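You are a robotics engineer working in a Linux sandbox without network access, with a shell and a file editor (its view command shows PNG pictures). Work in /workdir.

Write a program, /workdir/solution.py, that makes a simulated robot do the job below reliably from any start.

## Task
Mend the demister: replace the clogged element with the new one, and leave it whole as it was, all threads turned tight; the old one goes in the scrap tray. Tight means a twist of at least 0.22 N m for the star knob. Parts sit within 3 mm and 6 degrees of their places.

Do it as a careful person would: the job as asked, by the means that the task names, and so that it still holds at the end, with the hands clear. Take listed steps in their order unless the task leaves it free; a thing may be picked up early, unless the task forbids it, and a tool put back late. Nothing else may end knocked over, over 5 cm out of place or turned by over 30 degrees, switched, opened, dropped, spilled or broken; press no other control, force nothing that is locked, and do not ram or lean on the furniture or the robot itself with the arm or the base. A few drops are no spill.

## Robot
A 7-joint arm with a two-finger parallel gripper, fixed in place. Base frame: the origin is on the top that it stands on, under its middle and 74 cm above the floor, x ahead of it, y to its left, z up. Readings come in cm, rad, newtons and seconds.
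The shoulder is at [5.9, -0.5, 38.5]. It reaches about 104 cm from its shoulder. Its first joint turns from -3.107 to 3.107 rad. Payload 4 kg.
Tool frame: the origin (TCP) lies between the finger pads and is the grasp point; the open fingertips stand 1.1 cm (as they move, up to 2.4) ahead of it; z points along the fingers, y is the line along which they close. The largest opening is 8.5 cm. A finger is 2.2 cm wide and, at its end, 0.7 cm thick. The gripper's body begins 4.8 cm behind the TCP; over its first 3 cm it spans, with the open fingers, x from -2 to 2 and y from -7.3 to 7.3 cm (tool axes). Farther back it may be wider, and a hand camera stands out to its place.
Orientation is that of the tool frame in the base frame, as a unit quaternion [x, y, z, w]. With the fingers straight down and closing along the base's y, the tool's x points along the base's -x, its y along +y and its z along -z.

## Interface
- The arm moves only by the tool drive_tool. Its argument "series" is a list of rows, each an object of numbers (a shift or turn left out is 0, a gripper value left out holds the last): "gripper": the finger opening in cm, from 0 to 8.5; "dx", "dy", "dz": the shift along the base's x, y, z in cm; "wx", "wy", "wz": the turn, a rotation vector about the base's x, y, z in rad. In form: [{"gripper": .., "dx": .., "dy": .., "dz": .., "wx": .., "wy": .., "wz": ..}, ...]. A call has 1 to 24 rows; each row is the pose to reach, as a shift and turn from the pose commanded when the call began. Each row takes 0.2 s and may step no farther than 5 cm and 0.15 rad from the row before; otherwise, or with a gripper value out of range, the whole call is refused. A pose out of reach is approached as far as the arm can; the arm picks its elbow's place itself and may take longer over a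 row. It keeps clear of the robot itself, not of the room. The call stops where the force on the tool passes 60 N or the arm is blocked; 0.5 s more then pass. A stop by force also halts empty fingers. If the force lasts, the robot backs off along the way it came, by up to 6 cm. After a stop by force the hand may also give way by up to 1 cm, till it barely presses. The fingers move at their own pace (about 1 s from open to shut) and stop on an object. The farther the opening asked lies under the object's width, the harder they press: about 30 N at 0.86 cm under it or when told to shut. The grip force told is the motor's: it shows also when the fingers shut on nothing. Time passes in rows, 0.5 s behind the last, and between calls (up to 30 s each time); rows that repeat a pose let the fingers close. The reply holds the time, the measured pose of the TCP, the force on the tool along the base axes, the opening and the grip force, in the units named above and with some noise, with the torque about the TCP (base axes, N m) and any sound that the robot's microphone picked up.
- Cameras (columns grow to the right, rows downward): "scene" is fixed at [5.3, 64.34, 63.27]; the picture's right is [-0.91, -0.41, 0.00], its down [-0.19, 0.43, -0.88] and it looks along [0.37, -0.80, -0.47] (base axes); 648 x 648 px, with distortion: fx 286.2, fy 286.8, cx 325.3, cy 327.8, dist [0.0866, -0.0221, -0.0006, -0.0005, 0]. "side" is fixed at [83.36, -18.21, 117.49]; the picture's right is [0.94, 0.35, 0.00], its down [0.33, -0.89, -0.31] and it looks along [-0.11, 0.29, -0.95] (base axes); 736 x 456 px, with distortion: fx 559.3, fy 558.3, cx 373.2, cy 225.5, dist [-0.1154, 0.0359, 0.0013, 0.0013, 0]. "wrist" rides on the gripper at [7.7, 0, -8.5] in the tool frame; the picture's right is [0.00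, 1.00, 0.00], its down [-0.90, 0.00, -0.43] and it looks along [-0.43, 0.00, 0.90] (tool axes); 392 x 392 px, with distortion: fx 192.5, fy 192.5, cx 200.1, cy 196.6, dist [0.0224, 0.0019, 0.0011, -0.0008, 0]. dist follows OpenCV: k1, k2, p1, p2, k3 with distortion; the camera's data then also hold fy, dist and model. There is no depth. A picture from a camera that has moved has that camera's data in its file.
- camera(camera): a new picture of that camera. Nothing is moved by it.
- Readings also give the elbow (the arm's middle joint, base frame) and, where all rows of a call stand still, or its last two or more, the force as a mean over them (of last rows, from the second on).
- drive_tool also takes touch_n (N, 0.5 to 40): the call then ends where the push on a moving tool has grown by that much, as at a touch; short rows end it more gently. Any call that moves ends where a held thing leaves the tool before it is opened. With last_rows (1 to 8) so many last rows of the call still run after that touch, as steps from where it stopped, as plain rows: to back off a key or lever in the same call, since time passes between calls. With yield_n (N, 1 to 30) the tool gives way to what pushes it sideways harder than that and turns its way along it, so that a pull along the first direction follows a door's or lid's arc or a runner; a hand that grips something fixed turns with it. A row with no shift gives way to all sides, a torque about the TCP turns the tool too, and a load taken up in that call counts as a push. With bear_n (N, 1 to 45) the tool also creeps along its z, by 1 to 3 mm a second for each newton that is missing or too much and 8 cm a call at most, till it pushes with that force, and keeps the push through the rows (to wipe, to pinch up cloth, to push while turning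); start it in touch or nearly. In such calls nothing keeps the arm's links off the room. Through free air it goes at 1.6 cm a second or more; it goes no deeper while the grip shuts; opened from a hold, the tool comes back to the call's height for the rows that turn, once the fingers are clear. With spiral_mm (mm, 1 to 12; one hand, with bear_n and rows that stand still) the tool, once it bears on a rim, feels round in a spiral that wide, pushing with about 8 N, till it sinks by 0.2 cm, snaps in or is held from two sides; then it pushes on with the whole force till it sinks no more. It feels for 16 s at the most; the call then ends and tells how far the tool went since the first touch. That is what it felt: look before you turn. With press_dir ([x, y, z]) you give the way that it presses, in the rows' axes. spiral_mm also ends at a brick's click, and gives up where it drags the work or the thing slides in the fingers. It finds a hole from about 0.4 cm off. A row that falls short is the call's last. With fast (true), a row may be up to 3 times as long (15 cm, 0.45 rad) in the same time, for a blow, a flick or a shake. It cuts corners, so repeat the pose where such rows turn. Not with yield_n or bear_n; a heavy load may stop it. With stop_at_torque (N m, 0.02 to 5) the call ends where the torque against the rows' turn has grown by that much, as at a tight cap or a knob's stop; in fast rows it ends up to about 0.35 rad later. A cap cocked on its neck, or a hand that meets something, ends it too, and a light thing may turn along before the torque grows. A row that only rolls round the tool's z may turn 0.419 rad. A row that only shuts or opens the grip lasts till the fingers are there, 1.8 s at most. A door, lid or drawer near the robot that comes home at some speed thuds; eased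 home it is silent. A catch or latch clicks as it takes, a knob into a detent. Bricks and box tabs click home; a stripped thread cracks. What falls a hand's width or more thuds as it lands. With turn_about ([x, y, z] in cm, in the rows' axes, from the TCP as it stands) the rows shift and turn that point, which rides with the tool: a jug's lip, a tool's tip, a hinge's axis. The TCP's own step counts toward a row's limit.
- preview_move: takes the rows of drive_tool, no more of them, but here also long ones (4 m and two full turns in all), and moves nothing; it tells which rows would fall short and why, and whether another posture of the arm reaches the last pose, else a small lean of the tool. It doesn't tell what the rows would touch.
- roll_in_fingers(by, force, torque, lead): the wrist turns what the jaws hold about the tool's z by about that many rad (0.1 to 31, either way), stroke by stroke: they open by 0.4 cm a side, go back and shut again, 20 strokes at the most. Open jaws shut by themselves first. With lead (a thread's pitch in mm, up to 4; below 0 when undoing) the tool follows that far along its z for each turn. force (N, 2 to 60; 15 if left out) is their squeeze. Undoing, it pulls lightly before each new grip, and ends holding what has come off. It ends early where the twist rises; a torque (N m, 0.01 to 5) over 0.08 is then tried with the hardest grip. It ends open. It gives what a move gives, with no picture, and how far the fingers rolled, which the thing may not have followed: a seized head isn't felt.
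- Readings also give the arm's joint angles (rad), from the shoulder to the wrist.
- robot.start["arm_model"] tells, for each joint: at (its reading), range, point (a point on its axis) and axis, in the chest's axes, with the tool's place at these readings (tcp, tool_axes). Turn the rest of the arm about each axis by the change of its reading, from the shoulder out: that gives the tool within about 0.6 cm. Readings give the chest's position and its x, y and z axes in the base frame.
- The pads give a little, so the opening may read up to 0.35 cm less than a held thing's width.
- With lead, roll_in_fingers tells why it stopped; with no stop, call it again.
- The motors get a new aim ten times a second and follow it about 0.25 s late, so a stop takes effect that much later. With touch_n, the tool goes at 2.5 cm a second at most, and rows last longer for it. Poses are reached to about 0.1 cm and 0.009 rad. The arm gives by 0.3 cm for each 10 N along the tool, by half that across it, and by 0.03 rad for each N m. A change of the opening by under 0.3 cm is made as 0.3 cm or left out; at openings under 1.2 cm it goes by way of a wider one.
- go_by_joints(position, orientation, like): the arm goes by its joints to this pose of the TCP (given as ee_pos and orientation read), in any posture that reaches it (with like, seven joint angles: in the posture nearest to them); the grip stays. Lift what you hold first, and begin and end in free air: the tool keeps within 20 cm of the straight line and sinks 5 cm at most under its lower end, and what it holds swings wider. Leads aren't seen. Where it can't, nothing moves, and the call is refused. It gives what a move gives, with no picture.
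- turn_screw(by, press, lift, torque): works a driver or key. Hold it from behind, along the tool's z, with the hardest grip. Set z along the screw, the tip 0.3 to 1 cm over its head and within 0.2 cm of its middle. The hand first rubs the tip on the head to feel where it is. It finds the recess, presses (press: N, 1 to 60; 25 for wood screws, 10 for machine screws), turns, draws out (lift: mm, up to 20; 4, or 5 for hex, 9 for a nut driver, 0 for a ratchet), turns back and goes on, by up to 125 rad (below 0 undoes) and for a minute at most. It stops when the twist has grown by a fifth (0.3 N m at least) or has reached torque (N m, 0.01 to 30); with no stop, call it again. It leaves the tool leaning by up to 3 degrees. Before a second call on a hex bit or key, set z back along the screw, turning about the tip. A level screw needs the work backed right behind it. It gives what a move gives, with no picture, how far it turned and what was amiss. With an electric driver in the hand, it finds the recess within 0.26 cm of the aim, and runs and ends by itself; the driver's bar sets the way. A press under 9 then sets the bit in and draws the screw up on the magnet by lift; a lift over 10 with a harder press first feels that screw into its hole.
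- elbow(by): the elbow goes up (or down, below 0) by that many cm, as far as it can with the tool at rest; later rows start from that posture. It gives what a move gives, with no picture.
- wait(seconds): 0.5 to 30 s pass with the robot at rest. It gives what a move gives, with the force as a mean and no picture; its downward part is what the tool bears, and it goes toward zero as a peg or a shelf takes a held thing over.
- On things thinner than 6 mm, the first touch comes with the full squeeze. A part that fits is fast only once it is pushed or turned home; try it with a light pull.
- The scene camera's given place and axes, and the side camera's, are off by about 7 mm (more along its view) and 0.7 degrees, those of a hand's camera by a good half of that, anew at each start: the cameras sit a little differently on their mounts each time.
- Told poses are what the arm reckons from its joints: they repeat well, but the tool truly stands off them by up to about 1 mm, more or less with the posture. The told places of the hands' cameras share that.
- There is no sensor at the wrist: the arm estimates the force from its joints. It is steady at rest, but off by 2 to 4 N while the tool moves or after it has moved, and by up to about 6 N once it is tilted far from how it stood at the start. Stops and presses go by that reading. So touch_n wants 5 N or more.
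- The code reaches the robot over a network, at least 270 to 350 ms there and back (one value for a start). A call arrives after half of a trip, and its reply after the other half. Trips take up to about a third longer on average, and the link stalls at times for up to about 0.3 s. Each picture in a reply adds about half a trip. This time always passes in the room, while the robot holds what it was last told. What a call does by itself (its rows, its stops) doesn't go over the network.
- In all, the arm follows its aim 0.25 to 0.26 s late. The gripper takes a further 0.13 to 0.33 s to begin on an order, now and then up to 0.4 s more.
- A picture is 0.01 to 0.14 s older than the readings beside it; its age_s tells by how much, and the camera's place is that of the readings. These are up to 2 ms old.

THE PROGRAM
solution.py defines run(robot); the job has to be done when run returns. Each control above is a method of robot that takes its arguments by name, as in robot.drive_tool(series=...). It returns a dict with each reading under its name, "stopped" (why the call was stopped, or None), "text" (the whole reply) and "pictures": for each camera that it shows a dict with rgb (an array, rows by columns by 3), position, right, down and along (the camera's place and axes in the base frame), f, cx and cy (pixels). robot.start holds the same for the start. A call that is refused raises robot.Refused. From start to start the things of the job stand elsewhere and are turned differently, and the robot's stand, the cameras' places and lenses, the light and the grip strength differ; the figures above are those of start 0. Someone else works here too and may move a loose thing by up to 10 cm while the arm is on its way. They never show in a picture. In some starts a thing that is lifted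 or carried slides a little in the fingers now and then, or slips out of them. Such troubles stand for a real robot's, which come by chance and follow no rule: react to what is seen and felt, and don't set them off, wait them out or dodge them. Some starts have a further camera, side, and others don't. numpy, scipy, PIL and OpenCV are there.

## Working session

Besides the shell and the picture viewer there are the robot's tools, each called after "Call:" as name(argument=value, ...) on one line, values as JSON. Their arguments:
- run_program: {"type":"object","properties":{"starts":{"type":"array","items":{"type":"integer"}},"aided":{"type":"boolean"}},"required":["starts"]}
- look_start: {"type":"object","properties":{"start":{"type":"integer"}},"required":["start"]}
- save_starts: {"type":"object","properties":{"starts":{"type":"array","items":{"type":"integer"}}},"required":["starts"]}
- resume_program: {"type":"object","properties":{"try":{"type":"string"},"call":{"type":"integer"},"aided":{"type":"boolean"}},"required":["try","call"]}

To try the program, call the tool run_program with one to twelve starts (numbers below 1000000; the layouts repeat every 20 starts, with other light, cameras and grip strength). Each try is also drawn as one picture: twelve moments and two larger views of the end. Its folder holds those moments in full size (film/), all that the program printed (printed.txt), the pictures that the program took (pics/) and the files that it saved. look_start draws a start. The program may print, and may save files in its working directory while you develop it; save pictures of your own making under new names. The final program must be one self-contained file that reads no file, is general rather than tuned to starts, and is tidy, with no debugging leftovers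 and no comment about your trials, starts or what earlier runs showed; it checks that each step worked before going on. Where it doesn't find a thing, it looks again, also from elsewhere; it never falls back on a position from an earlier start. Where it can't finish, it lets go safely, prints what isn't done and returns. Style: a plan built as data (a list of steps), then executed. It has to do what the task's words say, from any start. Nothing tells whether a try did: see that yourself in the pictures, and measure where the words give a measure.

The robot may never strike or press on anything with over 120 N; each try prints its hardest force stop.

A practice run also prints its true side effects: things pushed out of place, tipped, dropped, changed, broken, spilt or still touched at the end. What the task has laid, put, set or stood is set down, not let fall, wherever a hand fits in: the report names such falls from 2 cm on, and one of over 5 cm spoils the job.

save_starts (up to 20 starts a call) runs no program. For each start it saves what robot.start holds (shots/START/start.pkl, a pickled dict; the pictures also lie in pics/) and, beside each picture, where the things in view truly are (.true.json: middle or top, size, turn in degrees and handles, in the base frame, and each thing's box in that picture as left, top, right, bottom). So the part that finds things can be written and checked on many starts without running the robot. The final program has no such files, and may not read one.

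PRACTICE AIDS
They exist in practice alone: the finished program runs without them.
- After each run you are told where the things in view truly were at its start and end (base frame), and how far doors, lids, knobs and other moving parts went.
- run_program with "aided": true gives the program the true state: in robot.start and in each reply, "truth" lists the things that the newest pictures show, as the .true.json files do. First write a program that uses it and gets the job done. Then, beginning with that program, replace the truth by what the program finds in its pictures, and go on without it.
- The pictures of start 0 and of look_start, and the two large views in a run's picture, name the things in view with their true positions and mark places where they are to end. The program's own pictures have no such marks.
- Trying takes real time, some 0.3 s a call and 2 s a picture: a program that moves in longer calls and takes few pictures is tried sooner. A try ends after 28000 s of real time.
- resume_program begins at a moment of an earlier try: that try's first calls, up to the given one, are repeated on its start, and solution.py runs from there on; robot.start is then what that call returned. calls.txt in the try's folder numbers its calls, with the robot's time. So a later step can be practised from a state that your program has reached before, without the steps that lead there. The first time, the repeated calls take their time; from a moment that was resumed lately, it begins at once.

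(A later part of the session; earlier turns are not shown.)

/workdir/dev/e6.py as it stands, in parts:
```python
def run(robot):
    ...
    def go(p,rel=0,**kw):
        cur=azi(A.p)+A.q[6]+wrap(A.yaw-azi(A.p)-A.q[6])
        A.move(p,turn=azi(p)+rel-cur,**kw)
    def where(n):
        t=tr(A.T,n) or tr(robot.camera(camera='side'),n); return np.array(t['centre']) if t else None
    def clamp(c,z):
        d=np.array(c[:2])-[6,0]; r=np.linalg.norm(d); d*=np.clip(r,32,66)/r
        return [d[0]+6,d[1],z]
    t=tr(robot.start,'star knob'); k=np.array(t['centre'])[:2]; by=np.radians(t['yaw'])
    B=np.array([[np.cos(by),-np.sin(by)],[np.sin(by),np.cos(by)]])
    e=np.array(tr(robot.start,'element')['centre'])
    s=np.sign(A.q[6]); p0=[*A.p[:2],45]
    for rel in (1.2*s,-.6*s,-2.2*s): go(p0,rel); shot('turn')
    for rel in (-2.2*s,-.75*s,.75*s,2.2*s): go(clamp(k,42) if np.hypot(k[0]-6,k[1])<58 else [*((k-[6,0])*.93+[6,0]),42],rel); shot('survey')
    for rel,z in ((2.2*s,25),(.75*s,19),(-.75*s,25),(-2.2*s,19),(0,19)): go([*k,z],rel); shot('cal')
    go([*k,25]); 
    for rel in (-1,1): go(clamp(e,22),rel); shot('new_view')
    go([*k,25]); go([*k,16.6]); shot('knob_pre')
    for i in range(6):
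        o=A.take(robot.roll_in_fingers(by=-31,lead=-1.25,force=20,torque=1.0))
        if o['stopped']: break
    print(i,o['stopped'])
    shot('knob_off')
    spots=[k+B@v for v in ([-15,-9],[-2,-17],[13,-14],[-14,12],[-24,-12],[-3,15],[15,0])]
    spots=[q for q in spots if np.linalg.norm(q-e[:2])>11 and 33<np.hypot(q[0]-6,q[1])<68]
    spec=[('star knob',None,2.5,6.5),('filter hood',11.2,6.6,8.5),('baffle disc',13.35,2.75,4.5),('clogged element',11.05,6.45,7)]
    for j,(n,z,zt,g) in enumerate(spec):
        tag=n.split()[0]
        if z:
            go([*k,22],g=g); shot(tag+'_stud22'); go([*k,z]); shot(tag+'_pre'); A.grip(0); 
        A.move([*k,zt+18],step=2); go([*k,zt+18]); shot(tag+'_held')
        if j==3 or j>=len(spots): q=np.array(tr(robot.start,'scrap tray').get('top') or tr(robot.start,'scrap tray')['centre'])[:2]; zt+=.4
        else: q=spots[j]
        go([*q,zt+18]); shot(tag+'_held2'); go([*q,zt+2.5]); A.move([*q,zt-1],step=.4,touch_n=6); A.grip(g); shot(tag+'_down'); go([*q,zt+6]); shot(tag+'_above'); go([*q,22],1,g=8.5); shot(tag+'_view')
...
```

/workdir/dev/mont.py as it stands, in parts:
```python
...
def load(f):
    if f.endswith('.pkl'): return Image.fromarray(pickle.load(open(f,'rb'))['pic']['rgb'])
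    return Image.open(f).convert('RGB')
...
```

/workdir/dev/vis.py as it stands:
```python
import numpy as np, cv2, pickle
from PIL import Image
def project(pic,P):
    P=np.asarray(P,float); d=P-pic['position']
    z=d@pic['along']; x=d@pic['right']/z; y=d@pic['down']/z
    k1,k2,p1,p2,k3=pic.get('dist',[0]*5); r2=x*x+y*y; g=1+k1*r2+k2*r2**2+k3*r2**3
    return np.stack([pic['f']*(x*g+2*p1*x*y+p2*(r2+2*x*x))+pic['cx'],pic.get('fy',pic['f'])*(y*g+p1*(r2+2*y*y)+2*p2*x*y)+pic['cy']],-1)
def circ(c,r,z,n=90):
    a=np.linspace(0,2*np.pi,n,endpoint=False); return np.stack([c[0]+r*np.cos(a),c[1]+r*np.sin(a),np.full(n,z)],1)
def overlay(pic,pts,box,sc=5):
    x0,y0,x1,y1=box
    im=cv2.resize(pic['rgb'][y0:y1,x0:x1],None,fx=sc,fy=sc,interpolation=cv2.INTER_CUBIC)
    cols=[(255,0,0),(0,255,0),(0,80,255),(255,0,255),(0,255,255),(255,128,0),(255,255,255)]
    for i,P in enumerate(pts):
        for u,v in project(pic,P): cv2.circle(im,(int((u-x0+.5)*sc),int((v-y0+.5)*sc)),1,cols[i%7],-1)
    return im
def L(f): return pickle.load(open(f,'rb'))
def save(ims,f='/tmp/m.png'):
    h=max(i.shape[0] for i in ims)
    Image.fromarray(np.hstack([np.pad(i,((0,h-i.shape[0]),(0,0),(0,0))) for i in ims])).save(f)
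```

View /tmp/m.png

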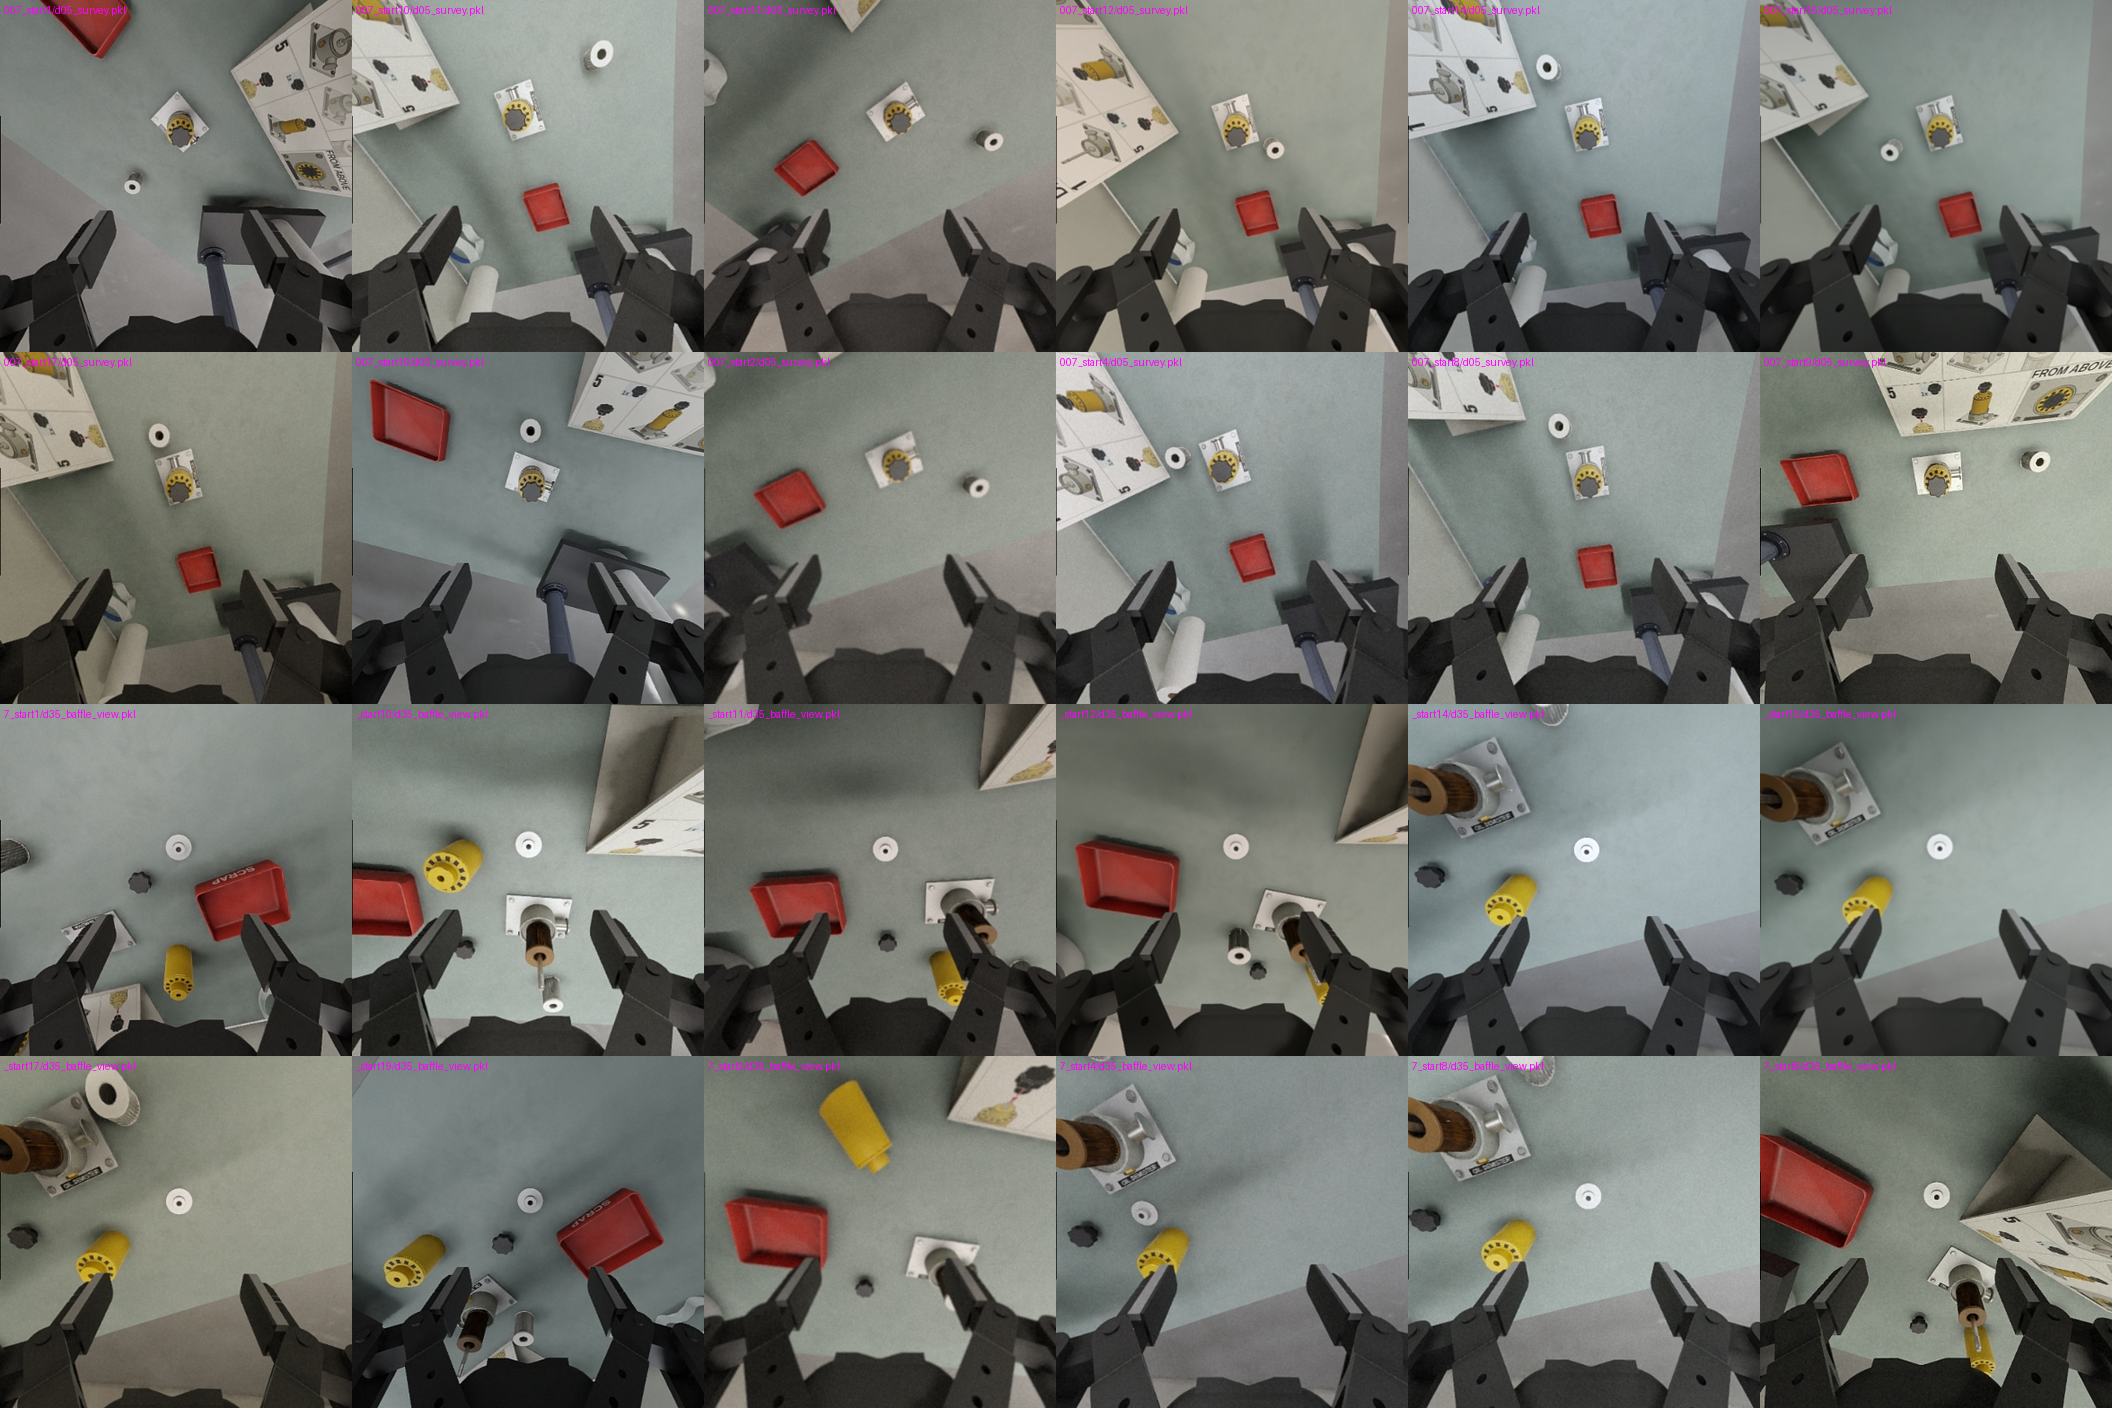

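```bash
cd /workdir/dev; cat > t1.py <<'EOF'
from vis import *
import glob
ims=[]
for f in sorted(glob.glob('../runs/007_*/d05_survey.pkl'))+sorted(glob.glob('../runs/007_*/d*_baffle_view.pkl'))[:6]:
    rgb=L(f)['pic']['rgb'].astype(np.float32)
    g=np.log(cv2.GaussianBlur(rgb,(0,0),1.2)+4)
    a=g[...,1]-g[...,0]; b=g[...,1]-g[...,2]
    a0=np.median(a[:230]); b0=np.median(b[:230])
    fing=(slice(365,390),slice(170,220))
    print(f[8:],'bench %.3f %.3f'%(a0,b0),'finger %.3f %.3f'%(np.median(a[fing]),np.median(b[fing])),np.median(rgb[fing]),np.median(rgb[:230]))
    ims.append(np.clip(np.stack([(a-a0)*900+150,(a-a0)*900+150,(b-b0)*900+150],-1),0,255).astype(np.uint8))
Image.fromarray(np.vstack([np.hstack(ims[i:i+6]) for i in (0,6,12)])).resize((1900,950)).save('/tmp/m.png')
EOF
python3 t1.py
```

```text
007_start1/d05_survey.pkl bench 0.035 0.041 finger -0.032 0.045 30.0 124.0
007_start10/d05_survey.pkl bench 0.045 0.037 finger -0.009 0.047 48.0 163.0
007_start11/d05_survey.pkl bench 0.021 0.068 finger -0.062 0.050 53.0 129.0
007_start12/d05_survey.pkl bench 0.011 0.077 finger -0.033 0.095 44.0 148.0
007_start14/d05_survey.pkl bench 0.076 -0.011 finger 0.040 -0.025 38.0 158.0
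007_start15/d05_survey.pkl bench 0.072 0.033 finger 0.039 0.039 32.0 138.0
007_start17/d05_survey.pkl bench 0.010 0.111 finger -0.059 0.141 32.0 129.0
007_start19/d05_survey.pkl bench 0.076 0.013 finger 0.015 -0.003 39.0 125.0
007_start2/d05_survey.pkl bench 0.029 0.068 finger -0.040 0.071 49.0 133.0
007_start4/d05_survey.pkl bench 0.051 0.012 finger 0.011 0.010 38.0 151.0
007_start8/d05_survey.pkl bench 0.058 0.024 finger 0.017 0.035 45.0 151.0
007_start9/d05_survey.pkl bench 0.041 0.087 finger -0.018 0.089 47.0 157.0
007_start1/d35_baffle_view.pkl bench 0.039 0.036 finger -0.038 0.065 30.0 140.0
007_start10/d35_baffle_view.pkl bench 0.047 0.059 finger -0.016 0.062 48.0 130.0
007_start11/d35_baffle_view.pkl bench 0.025 0.078 finger -0.050 0.081 31.0 105.0
007_start12/d35_baffle_view.pkl bench 0.024 0.099 finger -0.032 0.079 42.0 104.0
007_start14/d35_baffle_view.pkl bench 0.079 -0.010 finger 0.020 -0.002 47.0 159.0
007_start15/d35_baffle_view.pkl bench 0.073 0.035 finger 0.026 0.039 45.0 138.0
```

View /tmp/m.png

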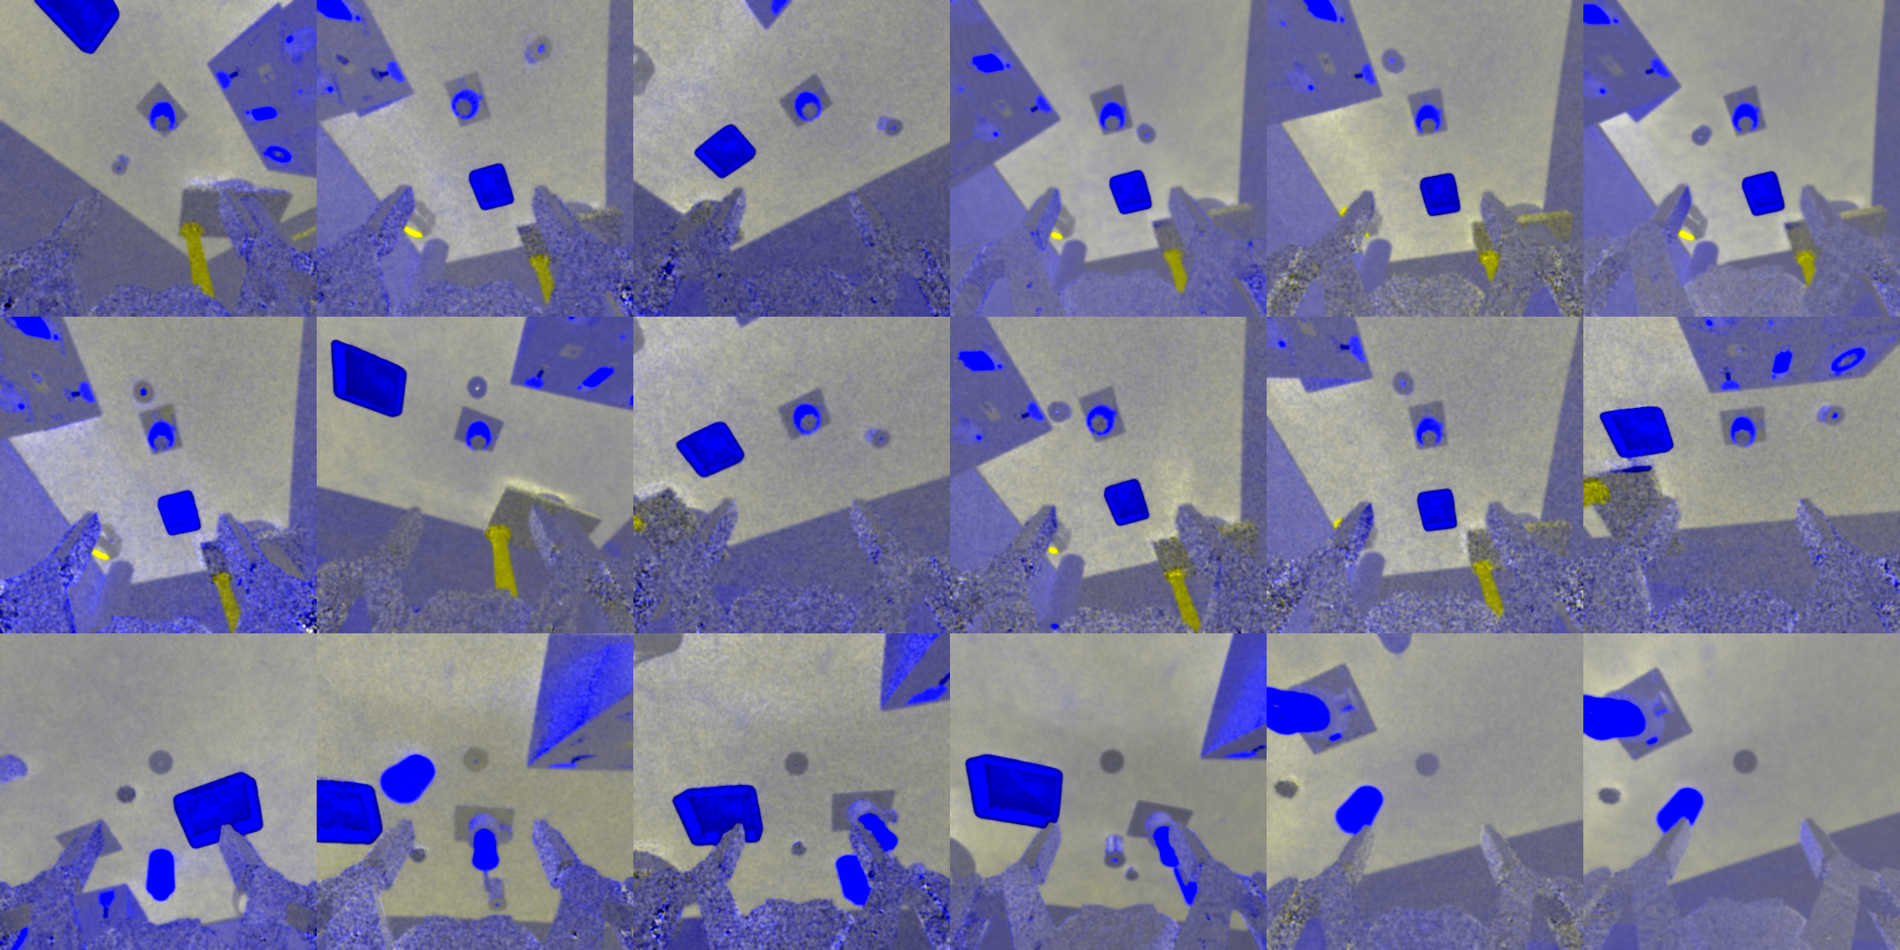

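```bash
cd /workdir/dev; cat > t2.py <<'EOF'
from vis import *
import glob
full={'star':'star knob','filter':'filter hood','baffle':'baffle disc','clogged':'clogged element','element':'element'}
ims=[]
for tag in ('star','baffle','element','filter'):
  for f in sorted(glob.glob(f'../runs/007_*/d*_{tag}_fallen.pkl')):
    d=L(f); t=[t for t in d['truth'] if t['name']==full[tag]]
    if not t or t[0]['tilt']==0: continue
    u,v=project(d['pic'],t[0]['centre']).astype(int); h=50 if tag=='filter' else 30
    im=np.pad(d['pic']['rgb'],((99,99),(99,99),(0,0)))[v+99-h:v+99+h,u+99-h:u+99+h]
    if im.shape[:2]!=(2*h,2*h): continue
    im=cv2.resize(im,(200,200),interpolation=cv2.INTER_CUBIC); cv2.putText(im,f"{f[17:19]} {t[0]['tilt']}",(2,12),0,.45,(255,0,255),1); ims.append(im)
ims=ims[:40]; ims+=[ims[0]*0]*(-len(ims)%10)
Image.fromarray(np.vstack([np.hstack(ims[i:i+10]) for i in range(0,len(ims),10)])).save('/tmp/m.png')
for f in sorted(glob.glob('../runs/007_*/d08_cal.pkl')):
    d=L(f); p=d['pic']; print(np.round(d['R'].T@(p['position']-d['p']),2),np.round(d['R'].T@p['along'],3),p['f'],p['cx'],p['cy'],p['dist'])
EOF
python3 t2.py
```

```text
[ 7.71  0.01 -8.6 ] [-0.432  0.001  0.902] 192.5 200.1 196.6 [ 0.0224  0.0019  0.0011 -0.0008  0.    ]
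[ 7.69 -0.04 -8.58] [-0.431 -0.002  0.902] 192.5 200.1 196.6 [ 0.0224  0.0019  0.0011 -0.0008  0.    ]
[ 7.67 -0.02 -8.33] [-0.43   0.     0.903] 192.5 200.1 196.6 [ 0.0224  0.0019  0.0011 -0.0008  0.    ]
[ 7.63  0.05 -8.66] [-0.43  -0.     0.903] 192.5 200.1 196.6 [ 0.0224  0.0019  0.0011 -0.0008  0.    ]
[ 7.73  0.04 -8.56] [-0.427  0.001  0.904] 192.5 200.1 196.6 [ 0.0224  0.0019  0.0011 -0.0008  0.    ]
[ 7.64 -0.02 -8.54] [-0.43   0.001  0.903] 192.5 200.1 196.6 [ 0.0224  0.0019  0.0011 -0.0008  0.    ]
[ 7.65 -0.01 -8.6 ] [-0.429 -0.002  0.903] 192.5 200.1 196.6 [ 0.0224  0.0019  0.0011 -0.0008  0.    ]
[ 7.68 -0.03 -8.53] [-0.432  0.003  0.902] 192.5 200.1 196.6 [ 0.0224  0.0019  0.0011 -0.0008  0.    ]
[ 7.69  0.06 -8.58] [-0.432 -0.     0.902] 192.5 200.1 196.6 [ 0.0224  0.0019  0.0011 -0.0008  0.    ]
[ 7.64 -0.04 -8.53] [-0.43   0.     0.903] 192.5 200.1 196.6 [ 0.0224  0.0019  0.0011 -0.0008  0.    ]
[ 7.65 -0.02 -8.57] [-0.43   0.005  0.903] 192.5 200.1 196.6 [ 0.0224  0.0019  0.0011 -0.0008  0.    ]
[ 7.69 -0.04 -8.61] [-0.43  -0.001  0.903] 192.5 200.1 196.6 [ 0.0224  0.0019  0.0011 -0.0008  0.    ]
```

View /tmp/m.png

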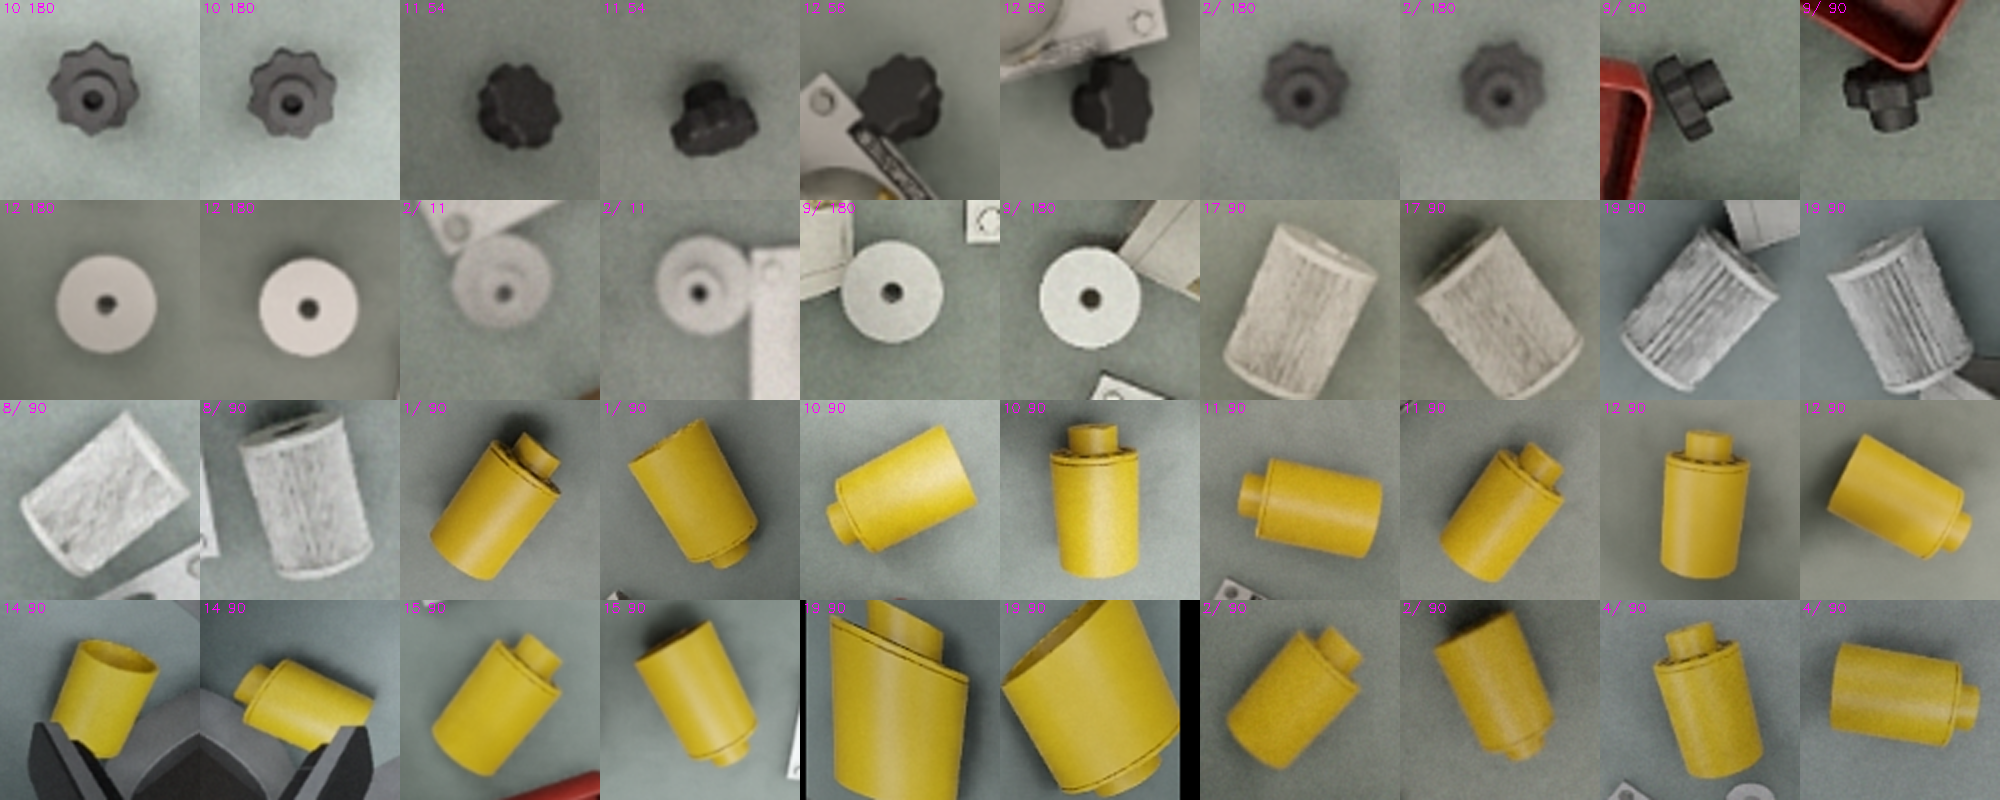

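```bash
cd /workdir/dev; cat > p1_head.py <<'EOF'
"""Mend the demister: strip it, scrap the clogged element and rebuild it round the new one.

Lengths are in cm and angles in rad, in the base frame unless said otherwise.

A part's pose is [x, y, z, heading, tilt, spin]: its middle, the way its top leans, how far it
leans, and its turn about its own axis. The hand's pose is [x, y, z, yaw, lean]: the TCP, the
heading of the side that carries the camera, and how far the wrist leans toward that side.
"""
from dataclasses import dataclass
from functools import cached_property

import cv2
import numpy as np
from scipy import ndimage
from scipy.optimize import least_squares
from scipy.spatial.transform import Rotation


# ---------------------------------------------------------------- the things of the job

@dataclass(frozen=True, eq=False)
class Part:
    """A round part, described from its foot up."""
    name: str
    colour: str
    body: tuple        # stacked cylinders: (radius, bottom, top)
    bores: tuple       # rims of holes: (radius, height)
    rests: tuple       # tilts at which it can lie on a flat top, in degrees
    seat: float        # height of its foot in the demister
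    hold: float        # height of the TCP over its foot in the upright grip
    width: float       # between the pads in that grip
    waist: float       # height of its widest section, where it is taken in any other grip
    lobes: int = 0

    @property
    def height(self):
        return self.body[-1][2]

    @property
    def radius(self):
        return max(radius for radius, _, _ in self.body)

    def rest_height(self, tilt):
        """Height of its middle over the top that it lies on."""
        return max(r * abs(np.sin(tilt)) - (z - self.height / 2) * np.cos(tilt)
                   for r, bottom, top in self.body for z in (bottom, top))


KNOB = Part("star knob", "dark", ((1.1, 0, 1.5), (2.1, 1.5, 2.6), (1.95, 2.6, 2.7)), ((0.45, 0),),
            (0, 55, 90, 180), seat=14.3, hold=2.2, width=4.1, waist=2.1, lobes=8)
HOOD = Part("hood", "yellow", ((3.0, 0, 8.1), (1.6, 8.1, 9.7)), ((0.46, 9.7),),
            (0, 90, 180), seat=4.6, hold=6.6, width=6.0, waist=5.0)
DISC = Part("baffle disc", "pale", ((2.3, 0, 0.3), (1.1, 0.3, 1.6)), ((0.46, 0), (0.46, 1.6)),
            (0, 133, 180), seat=10.6, hold=2.8, width=2.2, waist=0.15)
OLD = Part("clogged element", "brown", ((2.3, 0, 6.0),), ((0.95, 0), (0.95, 6.0)),
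           (0, 90), seat=4.6, hold=6.45, width=4.6, waist=3.0)
NEW = Part("new element", "pale", ((2.3, 0, 6.0),), ((0.95, 0), (0.95, 6.0)),
           (0, 90), seat=4.6, hold=6.45, width=4.6, waist=3.0)

LOBE_DEPTH = 0.26
VENTS, VENT_RING, VENT_HEIGHT = 12, 2.237, 12.8       # the dark squares on the mounted hood
STUD_RADIUS, STUD_TOP, THREAD_PITCH_MM = 0.4, 15.6, 1.25
CUP_RADIUS, CUP_TOP = 3.6, 5.2
TRAY_SIZE, TRAY_RIM, TRAY_FLOOR = (15.0, 12.0), 4.0, 0.4


# ---------------------------------------------------------------- geometry

def wrap(angle):
    return (angle + np.pi) % (2 * np.pi) - np.pi


def bearing(angle):
    """Level unit vectors [x, y] with these headings."""
    return np.stack([np.cos(angle), np.sin(angle)], -1)


def ring(radius, z, count):
    angles = np.arange(count) * 2 * np.pi / count
    return np.c_[np.reshape(radius, (-1, 1)) * bearing(angles), np.full(count, z)]


def placed(points, pose):
    """Points of a part's own frame in the base frame, for one pose or for many."""
    pose = np.asarray(pose, float)
    axes = Rotation.from_euler("ZYZ", pose[..., 3:]).as_matrix()
    return points @ np.swapaxes(axes, -1, -2) + pose[..., None, :3]


def upright(part, xy, foot):
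    return np.array([xy[0], xy[1], foot + part.height / 2, 0.0, 0.0, 0.0])


def hulls(part, margin=0.0):
    """For each cylinder of the part, points that span it, about the part's middle."""
    half = part.height / 2
    return [np.r_[ring(r + margin, bottom - half - margin, 20), ring(r + margin, top - half + margin, 20)]
            for r, bottom, top in part.body]


def hand_axes(yaw, lean):
    return Rotation.from_euler("ZYX", [yaw, lean, np.pi]).as_matrix()


def fingertip(gap):
    """How far the fingertips stand ahead of the TCP at this opening."""
    return 2.4 - 1.3 * (min(gap, 8.5) / 8.5) ** 2.4


def hand_boxes(gap):
    """The hand as boxes (x range, y range, z range) in the tool frame, nearest the tips first."""
    tip, half = fingertip(gap), gap / 2
    finger = [((-1.1, 1.1), (half, half + 0.8), (tip - 3.7, tip)),
              ((-1.4, 1.4), (half, half + 1.9), (tip - 5.0, tip - 3.7)),
              ((-1.9, 1.9), (half, max(half + 3.0, 5.6)), (-10.0, tip - 5.0))]
    mirrored = [(x, (-y[1], -y[0]), z) for x, y, z in finger]
    return finger + mirrored + [
        ((-2.0, 2.0), (-4.5, 4.5), (-7.8, -4.8)),         # palm
        ((-3.8, 3.8), (-3.8, 3.8), (-14.0, -7.8)),        # body
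        ((-5.7, -3.5), (-2.0, 2.0), (-12.5, -7.8)),       # connector
        ((3.8, 10.2), (-1.5, 1.5), (-12.0, -7.9)),        # camera and bracket
        ((3.0, 9.5), (-4.6, 4.6), (-17.0, -13.0)),        # wrist housing
        ((-4.3, 4.3), (-4.3, 4.3), (-30.0, -14.0))]       # wrist


def box_points(box, spacing):
    """Points on the faces of a box."""
    ticks = [np.linspace(lo, hi, int(np.ceil((hi - lo) / spacing)) + 1) for lo, hi in box]
    points = np.stack(np.meshgrid(*ticks, indexing="ij"), -1).reshape(-1, 3)
    return points[(points == points.min(0)).any(1) | (points == points.max(0)).any(1)]


EOF
cat > p2_view.py <<'EOF'
# ---------------------------------------------------------------- pictures

def ramp(value, zero, one):
    return np.clip((value - zero) / (one - zero), 0, 1).astype(np.float32)


def lookup(image, pixels):
    """Bilinear samples of an image at pixels [..., 2]; zero outside it."""
    grid = np.asarray(pixels, np.float32).reshape(-1, pixels.shape[-2], 2)
    values = cv2.remap(image, grid, None, cv2.INTER_LINEAR, borderValue=0)
    return values.reshape(pixels.shape[:-1] + image.shape[2:])


class View:
    """A picture with its camera. mount is the camera's shift and turn from its told place."""

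    def __init__(self, picture, mount=np.zeros(6), tint=None, hand=None):
        self.picture, self.tint, self.hand = picture, tint, hand
        self.rgb = np.asarray(picture["rgb"], np.float32)
        self.focal = np.array([picture["f"], picture.get("fy", picture["f"])], float)
        self.middle = np.array([picture["cx"], picture["cy"]], float)
        self.dist = np.asarray(picture.get("dist", np.zeros(5)), float)
        self.set_mount(mount)

    def set_mount(self, mount):
        told = np.array([self.picture[key] for key in ("right", "down", "along")], float).T
        self.eye = np.asarray(self.picture["position"], float) + told @ mount[:3]
        self.axes = told @ Rotation.from_rotvec(mount[3:]).as_matrix()

    def project(self, points):
        local = (points - self.eye) @ self.axes
        depth = np.maximum(local[..., 2], 1e-3)
        x, y = (np.clip(local[..., i] / depth, -1.5, 1.5) for i in (0, 1))
        k1, k2, p1, p2, k3 = self.dist
        r2 = np.minimum(x * x + y * y, 2.6)
        gain = 1 + r2 * (k1 + r2 * (k2 + r2 * k3))
        bent = np.stack([x * gain + 2 * p1 * x * y + p2 * (r2 + 2 * x * x),
                         y * gain + 2 * p2 * x * y + p1 * (r2 + 2 * y * y)], -1)
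        return bent * self.focal + self.middle

    def on_level(self, pixels, z):
        """Where the rays through these pixels meet the height z."""
        flat = (np.asarray(pixels, float).reshape(-1, 1, 2) - self.middle) / self.focal
        flat = cv2.undistortPoints(flat, np.eye(3), self.dist).reshape(-1, 2)
        rays = np.c_[flat, np.ones(len(flat))] @ self.axes.T
        return self.eye + rays * ((z - self.eye[2]) / np.minimum(rays[:, 2:], -1e-3))

    def cover(self, solids):
        """Mask of the pixels that these convex sets of points cover."""
        mask = np.zeros(self.rgb.shape[:2], np.uint8)
        for points in solids:
            points = points[(points - self.eye) @ self.axes[:, 2] > 0.5]
            if len(points) > 2:
                outline = cv2.convexHull(np.round(self.project(points) * 8).astype(np.int32))
                cv2.fillConvexPoly(mask, outline, 1, shift=3)
        return mask > 0

    @cached_property
    def unblocked(self):
        """Mask of the pixels that the robot's own fingers leave free."""
        if self.hand is None:
            return np.ones(self.rgb.shape[:2], bool)
        position, axes, gap = self.hand
        return ~self.cover([box_points(box, 1.0) @ axes.T + position for box in hand_boxes(gap)[:7]])

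    @cached_property
    def tones(self):
        """Per pixel: the logs of green over red, of green over blue, and of the brightness."""
        smooth = cv2.GaussianBlur(self.rgb, (0, 0), 0.9) + 4
        red, green, blue = np.moveaxis(np.log(smooth), 2, 0)
        return np.stack([green - red, green - blue, np.log(smooth.mean(2))], -1)

    @cached_property
    def colours(self):
        """How well each pixel fits each colour, 0 to 1, judged against the tint of the bench."""
        tint = (0.05, 0.05) if self.tint is None else self.tint
        redness, warmth = tint[0] - self.tones[..., 0], self.tones[..., 1] - tint[1]
        steady = cv2.GaussianBlur(redness, (0, 0), 1.0)
        greenish = (steady < 0.02) & (abs(warmth) < 0.1) & self.unblocked
        bench_light = np.median(self.tones[..., 2][greenish]) if greenish.any() else np.log(130)
        light = self.tones[..., 2] - bench_light
        grey = ramp(redness, 0.22, 0.14) * ramp(abs(warmth), 0.25, 0.15)
        return {
            "yellow": ramp(warmth, 0.25, 0.5) * ramp(redness - 0.2 * warmth, 0.2, 0.1),
            "red": ramp(redness, 0.3, 0.5) * ramp(warmth, 0.3, 0.15),
            "brown": ramp(redness, 0.15, 0.25) * ramp(warmth, 0.1, 0.2) * ramp(warmth - 0.25 * redness, -0.05, 0.1)
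            * ramp(redness - 0.2 * warmth, 0.1, 0.2),
            "dark": grey * ramp(light, -0.25, -0.5) * ramp(steady, -0.035, 0.0),
            "pale": grey * ramp(steady, 0.015, 0.04) * ramp(light, -1.3, -0.8),
            "bench": ramp(steady, 0.035, 0.02) * ramp(abs(warmth), 0.16, 0.1) * ramp(light, -1.3, -0.9),
        }

    @cached_property
    def slopes(self):
        """The structure tensor (xx, xy, yy) of the colours, relative to the usual brightness."""
        smooth = cv2.GaussianBlur(self.rgb, (0, 0), 0.8) / np.median(self.rgb[self.unblocked])
        dx, dy = (cv2.Scharr(smooth, cv2.CV_32F, *order) / 32 for order in ((1, 0), (0, 1)))
        return np.stack([(dx * dx).mean(2), (dx * dy).mean(2), (dy * dy).mean(2)], -1)


def blobs(mask, least):
    """The connected patches of a mask that have at least so many pixels, as (column, row) lists."""
    labels, _ = ndimage.label(mask)
    for index, box in enumerate(ndimage.find_objects(labels), 1):
        rows, columns = np.nonzero(labels[box] == index)
        if len(rows) >= least:
            yield np.c_[columns + box[1].start, rows + box[0].start]


# ---------------------------------------------------------------- the demister's axis

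def hood_sightings(view):
    """Where the yellow patches of a picture would stand if they were the hood, and how well they fit it."""
    found = []
    yellow = ndimage.binary_closing(view.colours["yellow"] > 0.5, iterations=2)
    for pixels in blobs(ndimage.binary_fill_holes(yellow) & view.unblocked, 25):
        xy = view.on_level(pixels.mean(0), HOOD.seat + 4.5)[0, :2]
        if 22 < np.hypot(*xy) < 100:
            shape = view.cover([placed(hull, upright(HOOD, xy, HOOD.seat)) for hull in hulls(HOOD)])
            shared = shape[pixels[:, 1], pixels[:, 0]].sum()
            found.append((xy, shared / (shape.sum() + len(pixels) - shared)))
    return found


def vent_pixels(view, axis):
    """The middles of the hood's vents that show whole in a picture."""
    yellow = view.colours["yellow"] > 0.5
    red = view.rgb[..., 0]
    near = view.cover([ring(VENT_RING + 1.5, VENT_HEIGHT, 24) + [*axis, 0]])
    if (near & yellow).sum() < 50:
        return np.zeros((0, 2))
    scale = view.focal[0] / np.linalg.norm(view.eye - [*axis, VENT_HEIGHT])
    size = 2 * int(0.45 * scale) + 3
    smooth = cv2.GaussianBlur(red, (0, 0), 0.6)
    paint = cv2.morphologyEx(smooth, cv2.MORPH_CLOSE, np.ones((size, size), np.uint8))
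    darkness = 1 - smooth / np.maximum(paint, 1)
    found = []
    for pixels in blobs((darkness > 0.3) & near, 0.08 * scale ** 2):
        patch = np.zeros(red.shape, bool)
        patch[pixels[:, 1], pixels[:, 0]] = True
        grown = ndimage.binary_dilation(patch)
        border = ndimage.binary_dilation(grown) & ~grown
        if len(pixels) < 0.5 * scale ** 2 and yellow[border].mean() > 0.8:
            found.append(ndimage.center_of_mass(ramp(darkness, 0.2, 0.5) * grown)[::-1])
    return np.reshape(found, (-1, 2))


def calibrate(views, axis):
    """The hand camera's mount and the demister's axis from views of the vents; None if they disagree."""
    seen = [(view, vent_pixels(view, axis)) for view in views]
    seen = [(view, pixels) for view, pixels in seen if len(pixels) >= 2]
    if len(seen) < 3:
        return None

    def offsets(guess):
        for view, _ in seen:
            view.set_mount(guess[:6])
        points = np.concatenate([view.on_level(pixels, VENT_HEIGHT) for view, pixels in seen])
        return points[:, 0] - guess[6] + 1j * (points[:, 1] - guess[7])

    def misfit(guess, spacing):
        vents = offsets(guess)
        round_about = wrap(VENTS * (np.angle(vents) - guess[8])) / VENTS * VENT_RING
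        return np.r_[abs(vents) - VENT_RING, spacing * round_about, guess[:3] / 50, guess[3:6] * 1.3]

    guess = np.r_[np.zeros(6), axis, 0.0]
    guess = least_squares(misfit, guess, args=(0,), loss="soft_l1", f_scale=0.05).x
    guess[8] = np.angle(np.exp(1j * VENTS * np.angle(offsets(guess))).sum()) / VENTS
    fit = least_squares(misfit, guess, args=(1,), loss="soft_l1", f_scale=0.02)
    if np.median(abs(misfit(fit.x, 1)[:-6])) > 0.04:
        return None
    return fit.x[:6], fit.x[6:8]


EOF
cat > ds.py <<'EOF'
import pickle,glob,os,sys,time
exec(open('p1_head.py').read()+open('p2_view.py').read())
if os.path.exists('p3_fit.py'): exec(open('p3_fit.py').read())
from PIL import Image
def L(f): return pickle.load(open(f,'rb'))
NAMES={KNOB:'star knob',HOOD:'filter hood',DISC:'baffle disc',OLD:'clogged element',NEW:'element'}
TAG={KNOB:'star',HOOD:'filter',DISC:'baffle',OLD:'clogged',NEW:'element'}
def truth(d,name):
    for t in d['truth']:
        if t['name']==name and 'centre' in t: return t
def toolpose(pic):
    C=np.array([pic['right'],pic['down'],pic['along']]).T
    M=np.array([[0,1,0],[-.9026,0,-.4305],[-.4305,0,.9026]]).T
    R=C@M.T
    return pic['position']-R@[7.68,0,-8.54],R
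def mk(f,mount=np.zeros(6),tint=None):
    d=L(f); v=View(d['pic'],mount,tint,(*toolpose(d['pic']),d['gap'])); v.d=d; v.f=f; return v
RUNS=sorted(glob.glob('../runs/007_*'))
def setup(run):
    sv=[mk(f) for f in sorted(glob.glob(run+'/d*_survey.pkl'))]
    k=np.array(truth(sv[0].d,'star knob')['centre'][:2])
    tint=np.median(np.concatenate([lookup(v.tones,v.project(ring(r,0,40)+[*k,0])) for v in sv for r in (12,16,20)]),0)[:2]
    vs=[mk(f,tint=tint) for f in sorted(glob.glob(run+'/d*_cal.pkl')+glob.glob(run+'/d*_knob_pre.pkl'))]
    return k,tint,vs,calibrate(vs,k+[.4,-.3])
def sheet(ims,n,f='/tmp/m.png'):
    ims=list(ims); ims+=[ims[0]*0]*(-len(ims)%n)
    Image.fromarray(np.vstack([np.hstack(ims[i:i+n]) for i in range(0,len(ims),n)])).save(f)
EOF
cat > t3.py <<'EOF'
from ds import *
C={}
for run in RUNS:
    t=time.time(); k,tint,vs,c=setup(run)
    print(run[8:],[len(vent_pixels(v,k)) for v in vs],c and (np.round(c[0][:3],2),np.round(c[0][3:],4),np.round(c[1]-k,3)),round(time.time()-t,1))
    C[run]=(k,tint,*c)
    s=int(run.split('start')[1]); st=L(f'../shots/{s}/start.pkl')
    out=[]
    for n,v in [(n,View(p)) for n,p in st['pictures'].items() if n!='wrist']+[('w',mk(f)) for f in sorted(glob.glob(run+'/d*_turn.pkl'))]:
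        out.append(n+':'+' '.join('%.1f/%.2f'%(np.linalg.norm(xy-k),q) for xy,q in hood_sightings(v) if q>.25))
    print('     ',' | '.join(out))
pickle.dump(C,open('cal.pkl','wb'))
EOF
python3 t3.py
```

```text
007_start1 [7, 6, 4, 7, 7, 7] (array([ 0.13, -0.12,  0.45]), array([-0.0022, -0.0019, -0.0011]), array([-0.027, -0.039])) 0.4
      scene:0.4/0.83 | side:1.1/0.61 | w:0.2/0.82 | w:0.5/0.74 34.6/0.37 | w:1.4/0.57
007_start10 [4, 6, 6, 6, 6, 7] (array([0.36, 0.25, 0.68]), array([ 0.0015,  0.0031, -0.0005]), array([-0.012, -0.039])) 0.4
      scene:0.6/0.71 | side:1.0/0.50 | w:1.5/0.51 | w:1.5/0.26 | w:0.8/0.55
007_start11 [6, 7, 5, 4, 7, 8] (array([-0.18, -0.3 , -1.01]), array([-0.0024, -0.0034, -0.0064]), array([-0.061, -0.039])) 0.4
      scene:3.2/0.74 | side:31.4/0.25 0.7/0.67 | w:1.3/0.57 | w:1.4/0.33 | w:0.4/0.56
007_start12 [4, 7, 6, 6, 7, 7] (array([-0.2 , -0.08, -0.36]), array([-0.0023, -0.0005,  0.0098]), array([ 0.027, -0.066])) 0.4
      scene:1.4/0.80 | side:0.8/0.57 | w:1.2/0.40 | w:0.8/0.28 | w:1.1/0.56
007_start14 [4, 4, 6, 7, 7, 7] (array([ 0.07, -0.48, -0.7 ]), array([-0.0022,  0.0002,  0.0022]), array([0.001, 0.03 ])) 0.4
      scene:0.9/0.74 | side:0.8/0.55 | w:0.7/0.63 | w:1.9/0.51 | w:1.5/0.59
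007_start15 [4, 5, 6, 6, 7, 7] (array([ 0.03,  0.17, -0.32]), array([ 0.0044, -0.0041, -0.0016]), array([0.035, 0.007])) 0.4
      scene:3.4/0.82 | side:37.6/0.25 1.0/0.54 | w:1.1/0.48 | w:1.5/0.26 | w:1.0/0.42
007_start17 [4, 5, 6, 6, 7, 7] (array([ 0.25, -0.41,  0.59]), array([ 0.0072, -0.0016, -0.0117]), array([-0.049, -0.014])) 0.4
      scene:39.5/0.31 1.8/0.81 | side:1.5/0.49 33.2/0.26 | w: | w:0.6/0.85 | w:0.8/0.86
007_start19 [6, 6, 4, 7, 5, 5] (array([ 0.19, -0.32, -0.52]), array([ 0.    , -0.0012,  0.0012]), array([0.045, 0.062])) 0.4
      scene:0.4/0.79 | side:1.3/0.59 | w:0.5/0.46 | w:1.2/0.31 | w:
007_start2 [6, 7, 4, 5, 7, 7] (array([0.21, 0.19, 0.11]), array([-0.0152, -0.0076,  0.0096]), array([-0.028,  0.004])) 0.4
      scene:1.7/0.73 | side:37.0/0.44 0.5/0.55 | w:2.8/0.52 | w: | w:
007_start4 [4, 6, 6, 7, 7, 7] (array([-0.37,  0.  ,  0.89]), array([-0.0059,  0.0002,  0.0047]), array([-0.031,  0.065])) 0.4
      scene:1.1/0.78 | side: | w:1.7/0.39 | w:0.6/0.74 | w:0.6/0.78
007_start8 [4, 6, 6, 7, 7, 6] (array([-0.17,  0.1 ,  0.26]), array([-0.0056,  0.002 , -0.0006]), array([ 0.006, -0.017])) 0.4
      scene:0.6/0.80 | side:1.3/0.68 | w:1.3/0.71 | w:1.7/0.64 | w:
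007_start9 [5, 6, 3, 5, 6, 7] (array([0.57, 0.47, 0.57]), array([ 0.001 ,  0.0009, -0.0012]), array([ 0.046, -0.052])) 0.4
      scene:2.7/0.77 | side:15.8/0.25 1.7/0.66 27.0/0.47 | w:1.0/0.84 | w:1.0/0.82 | w:
```

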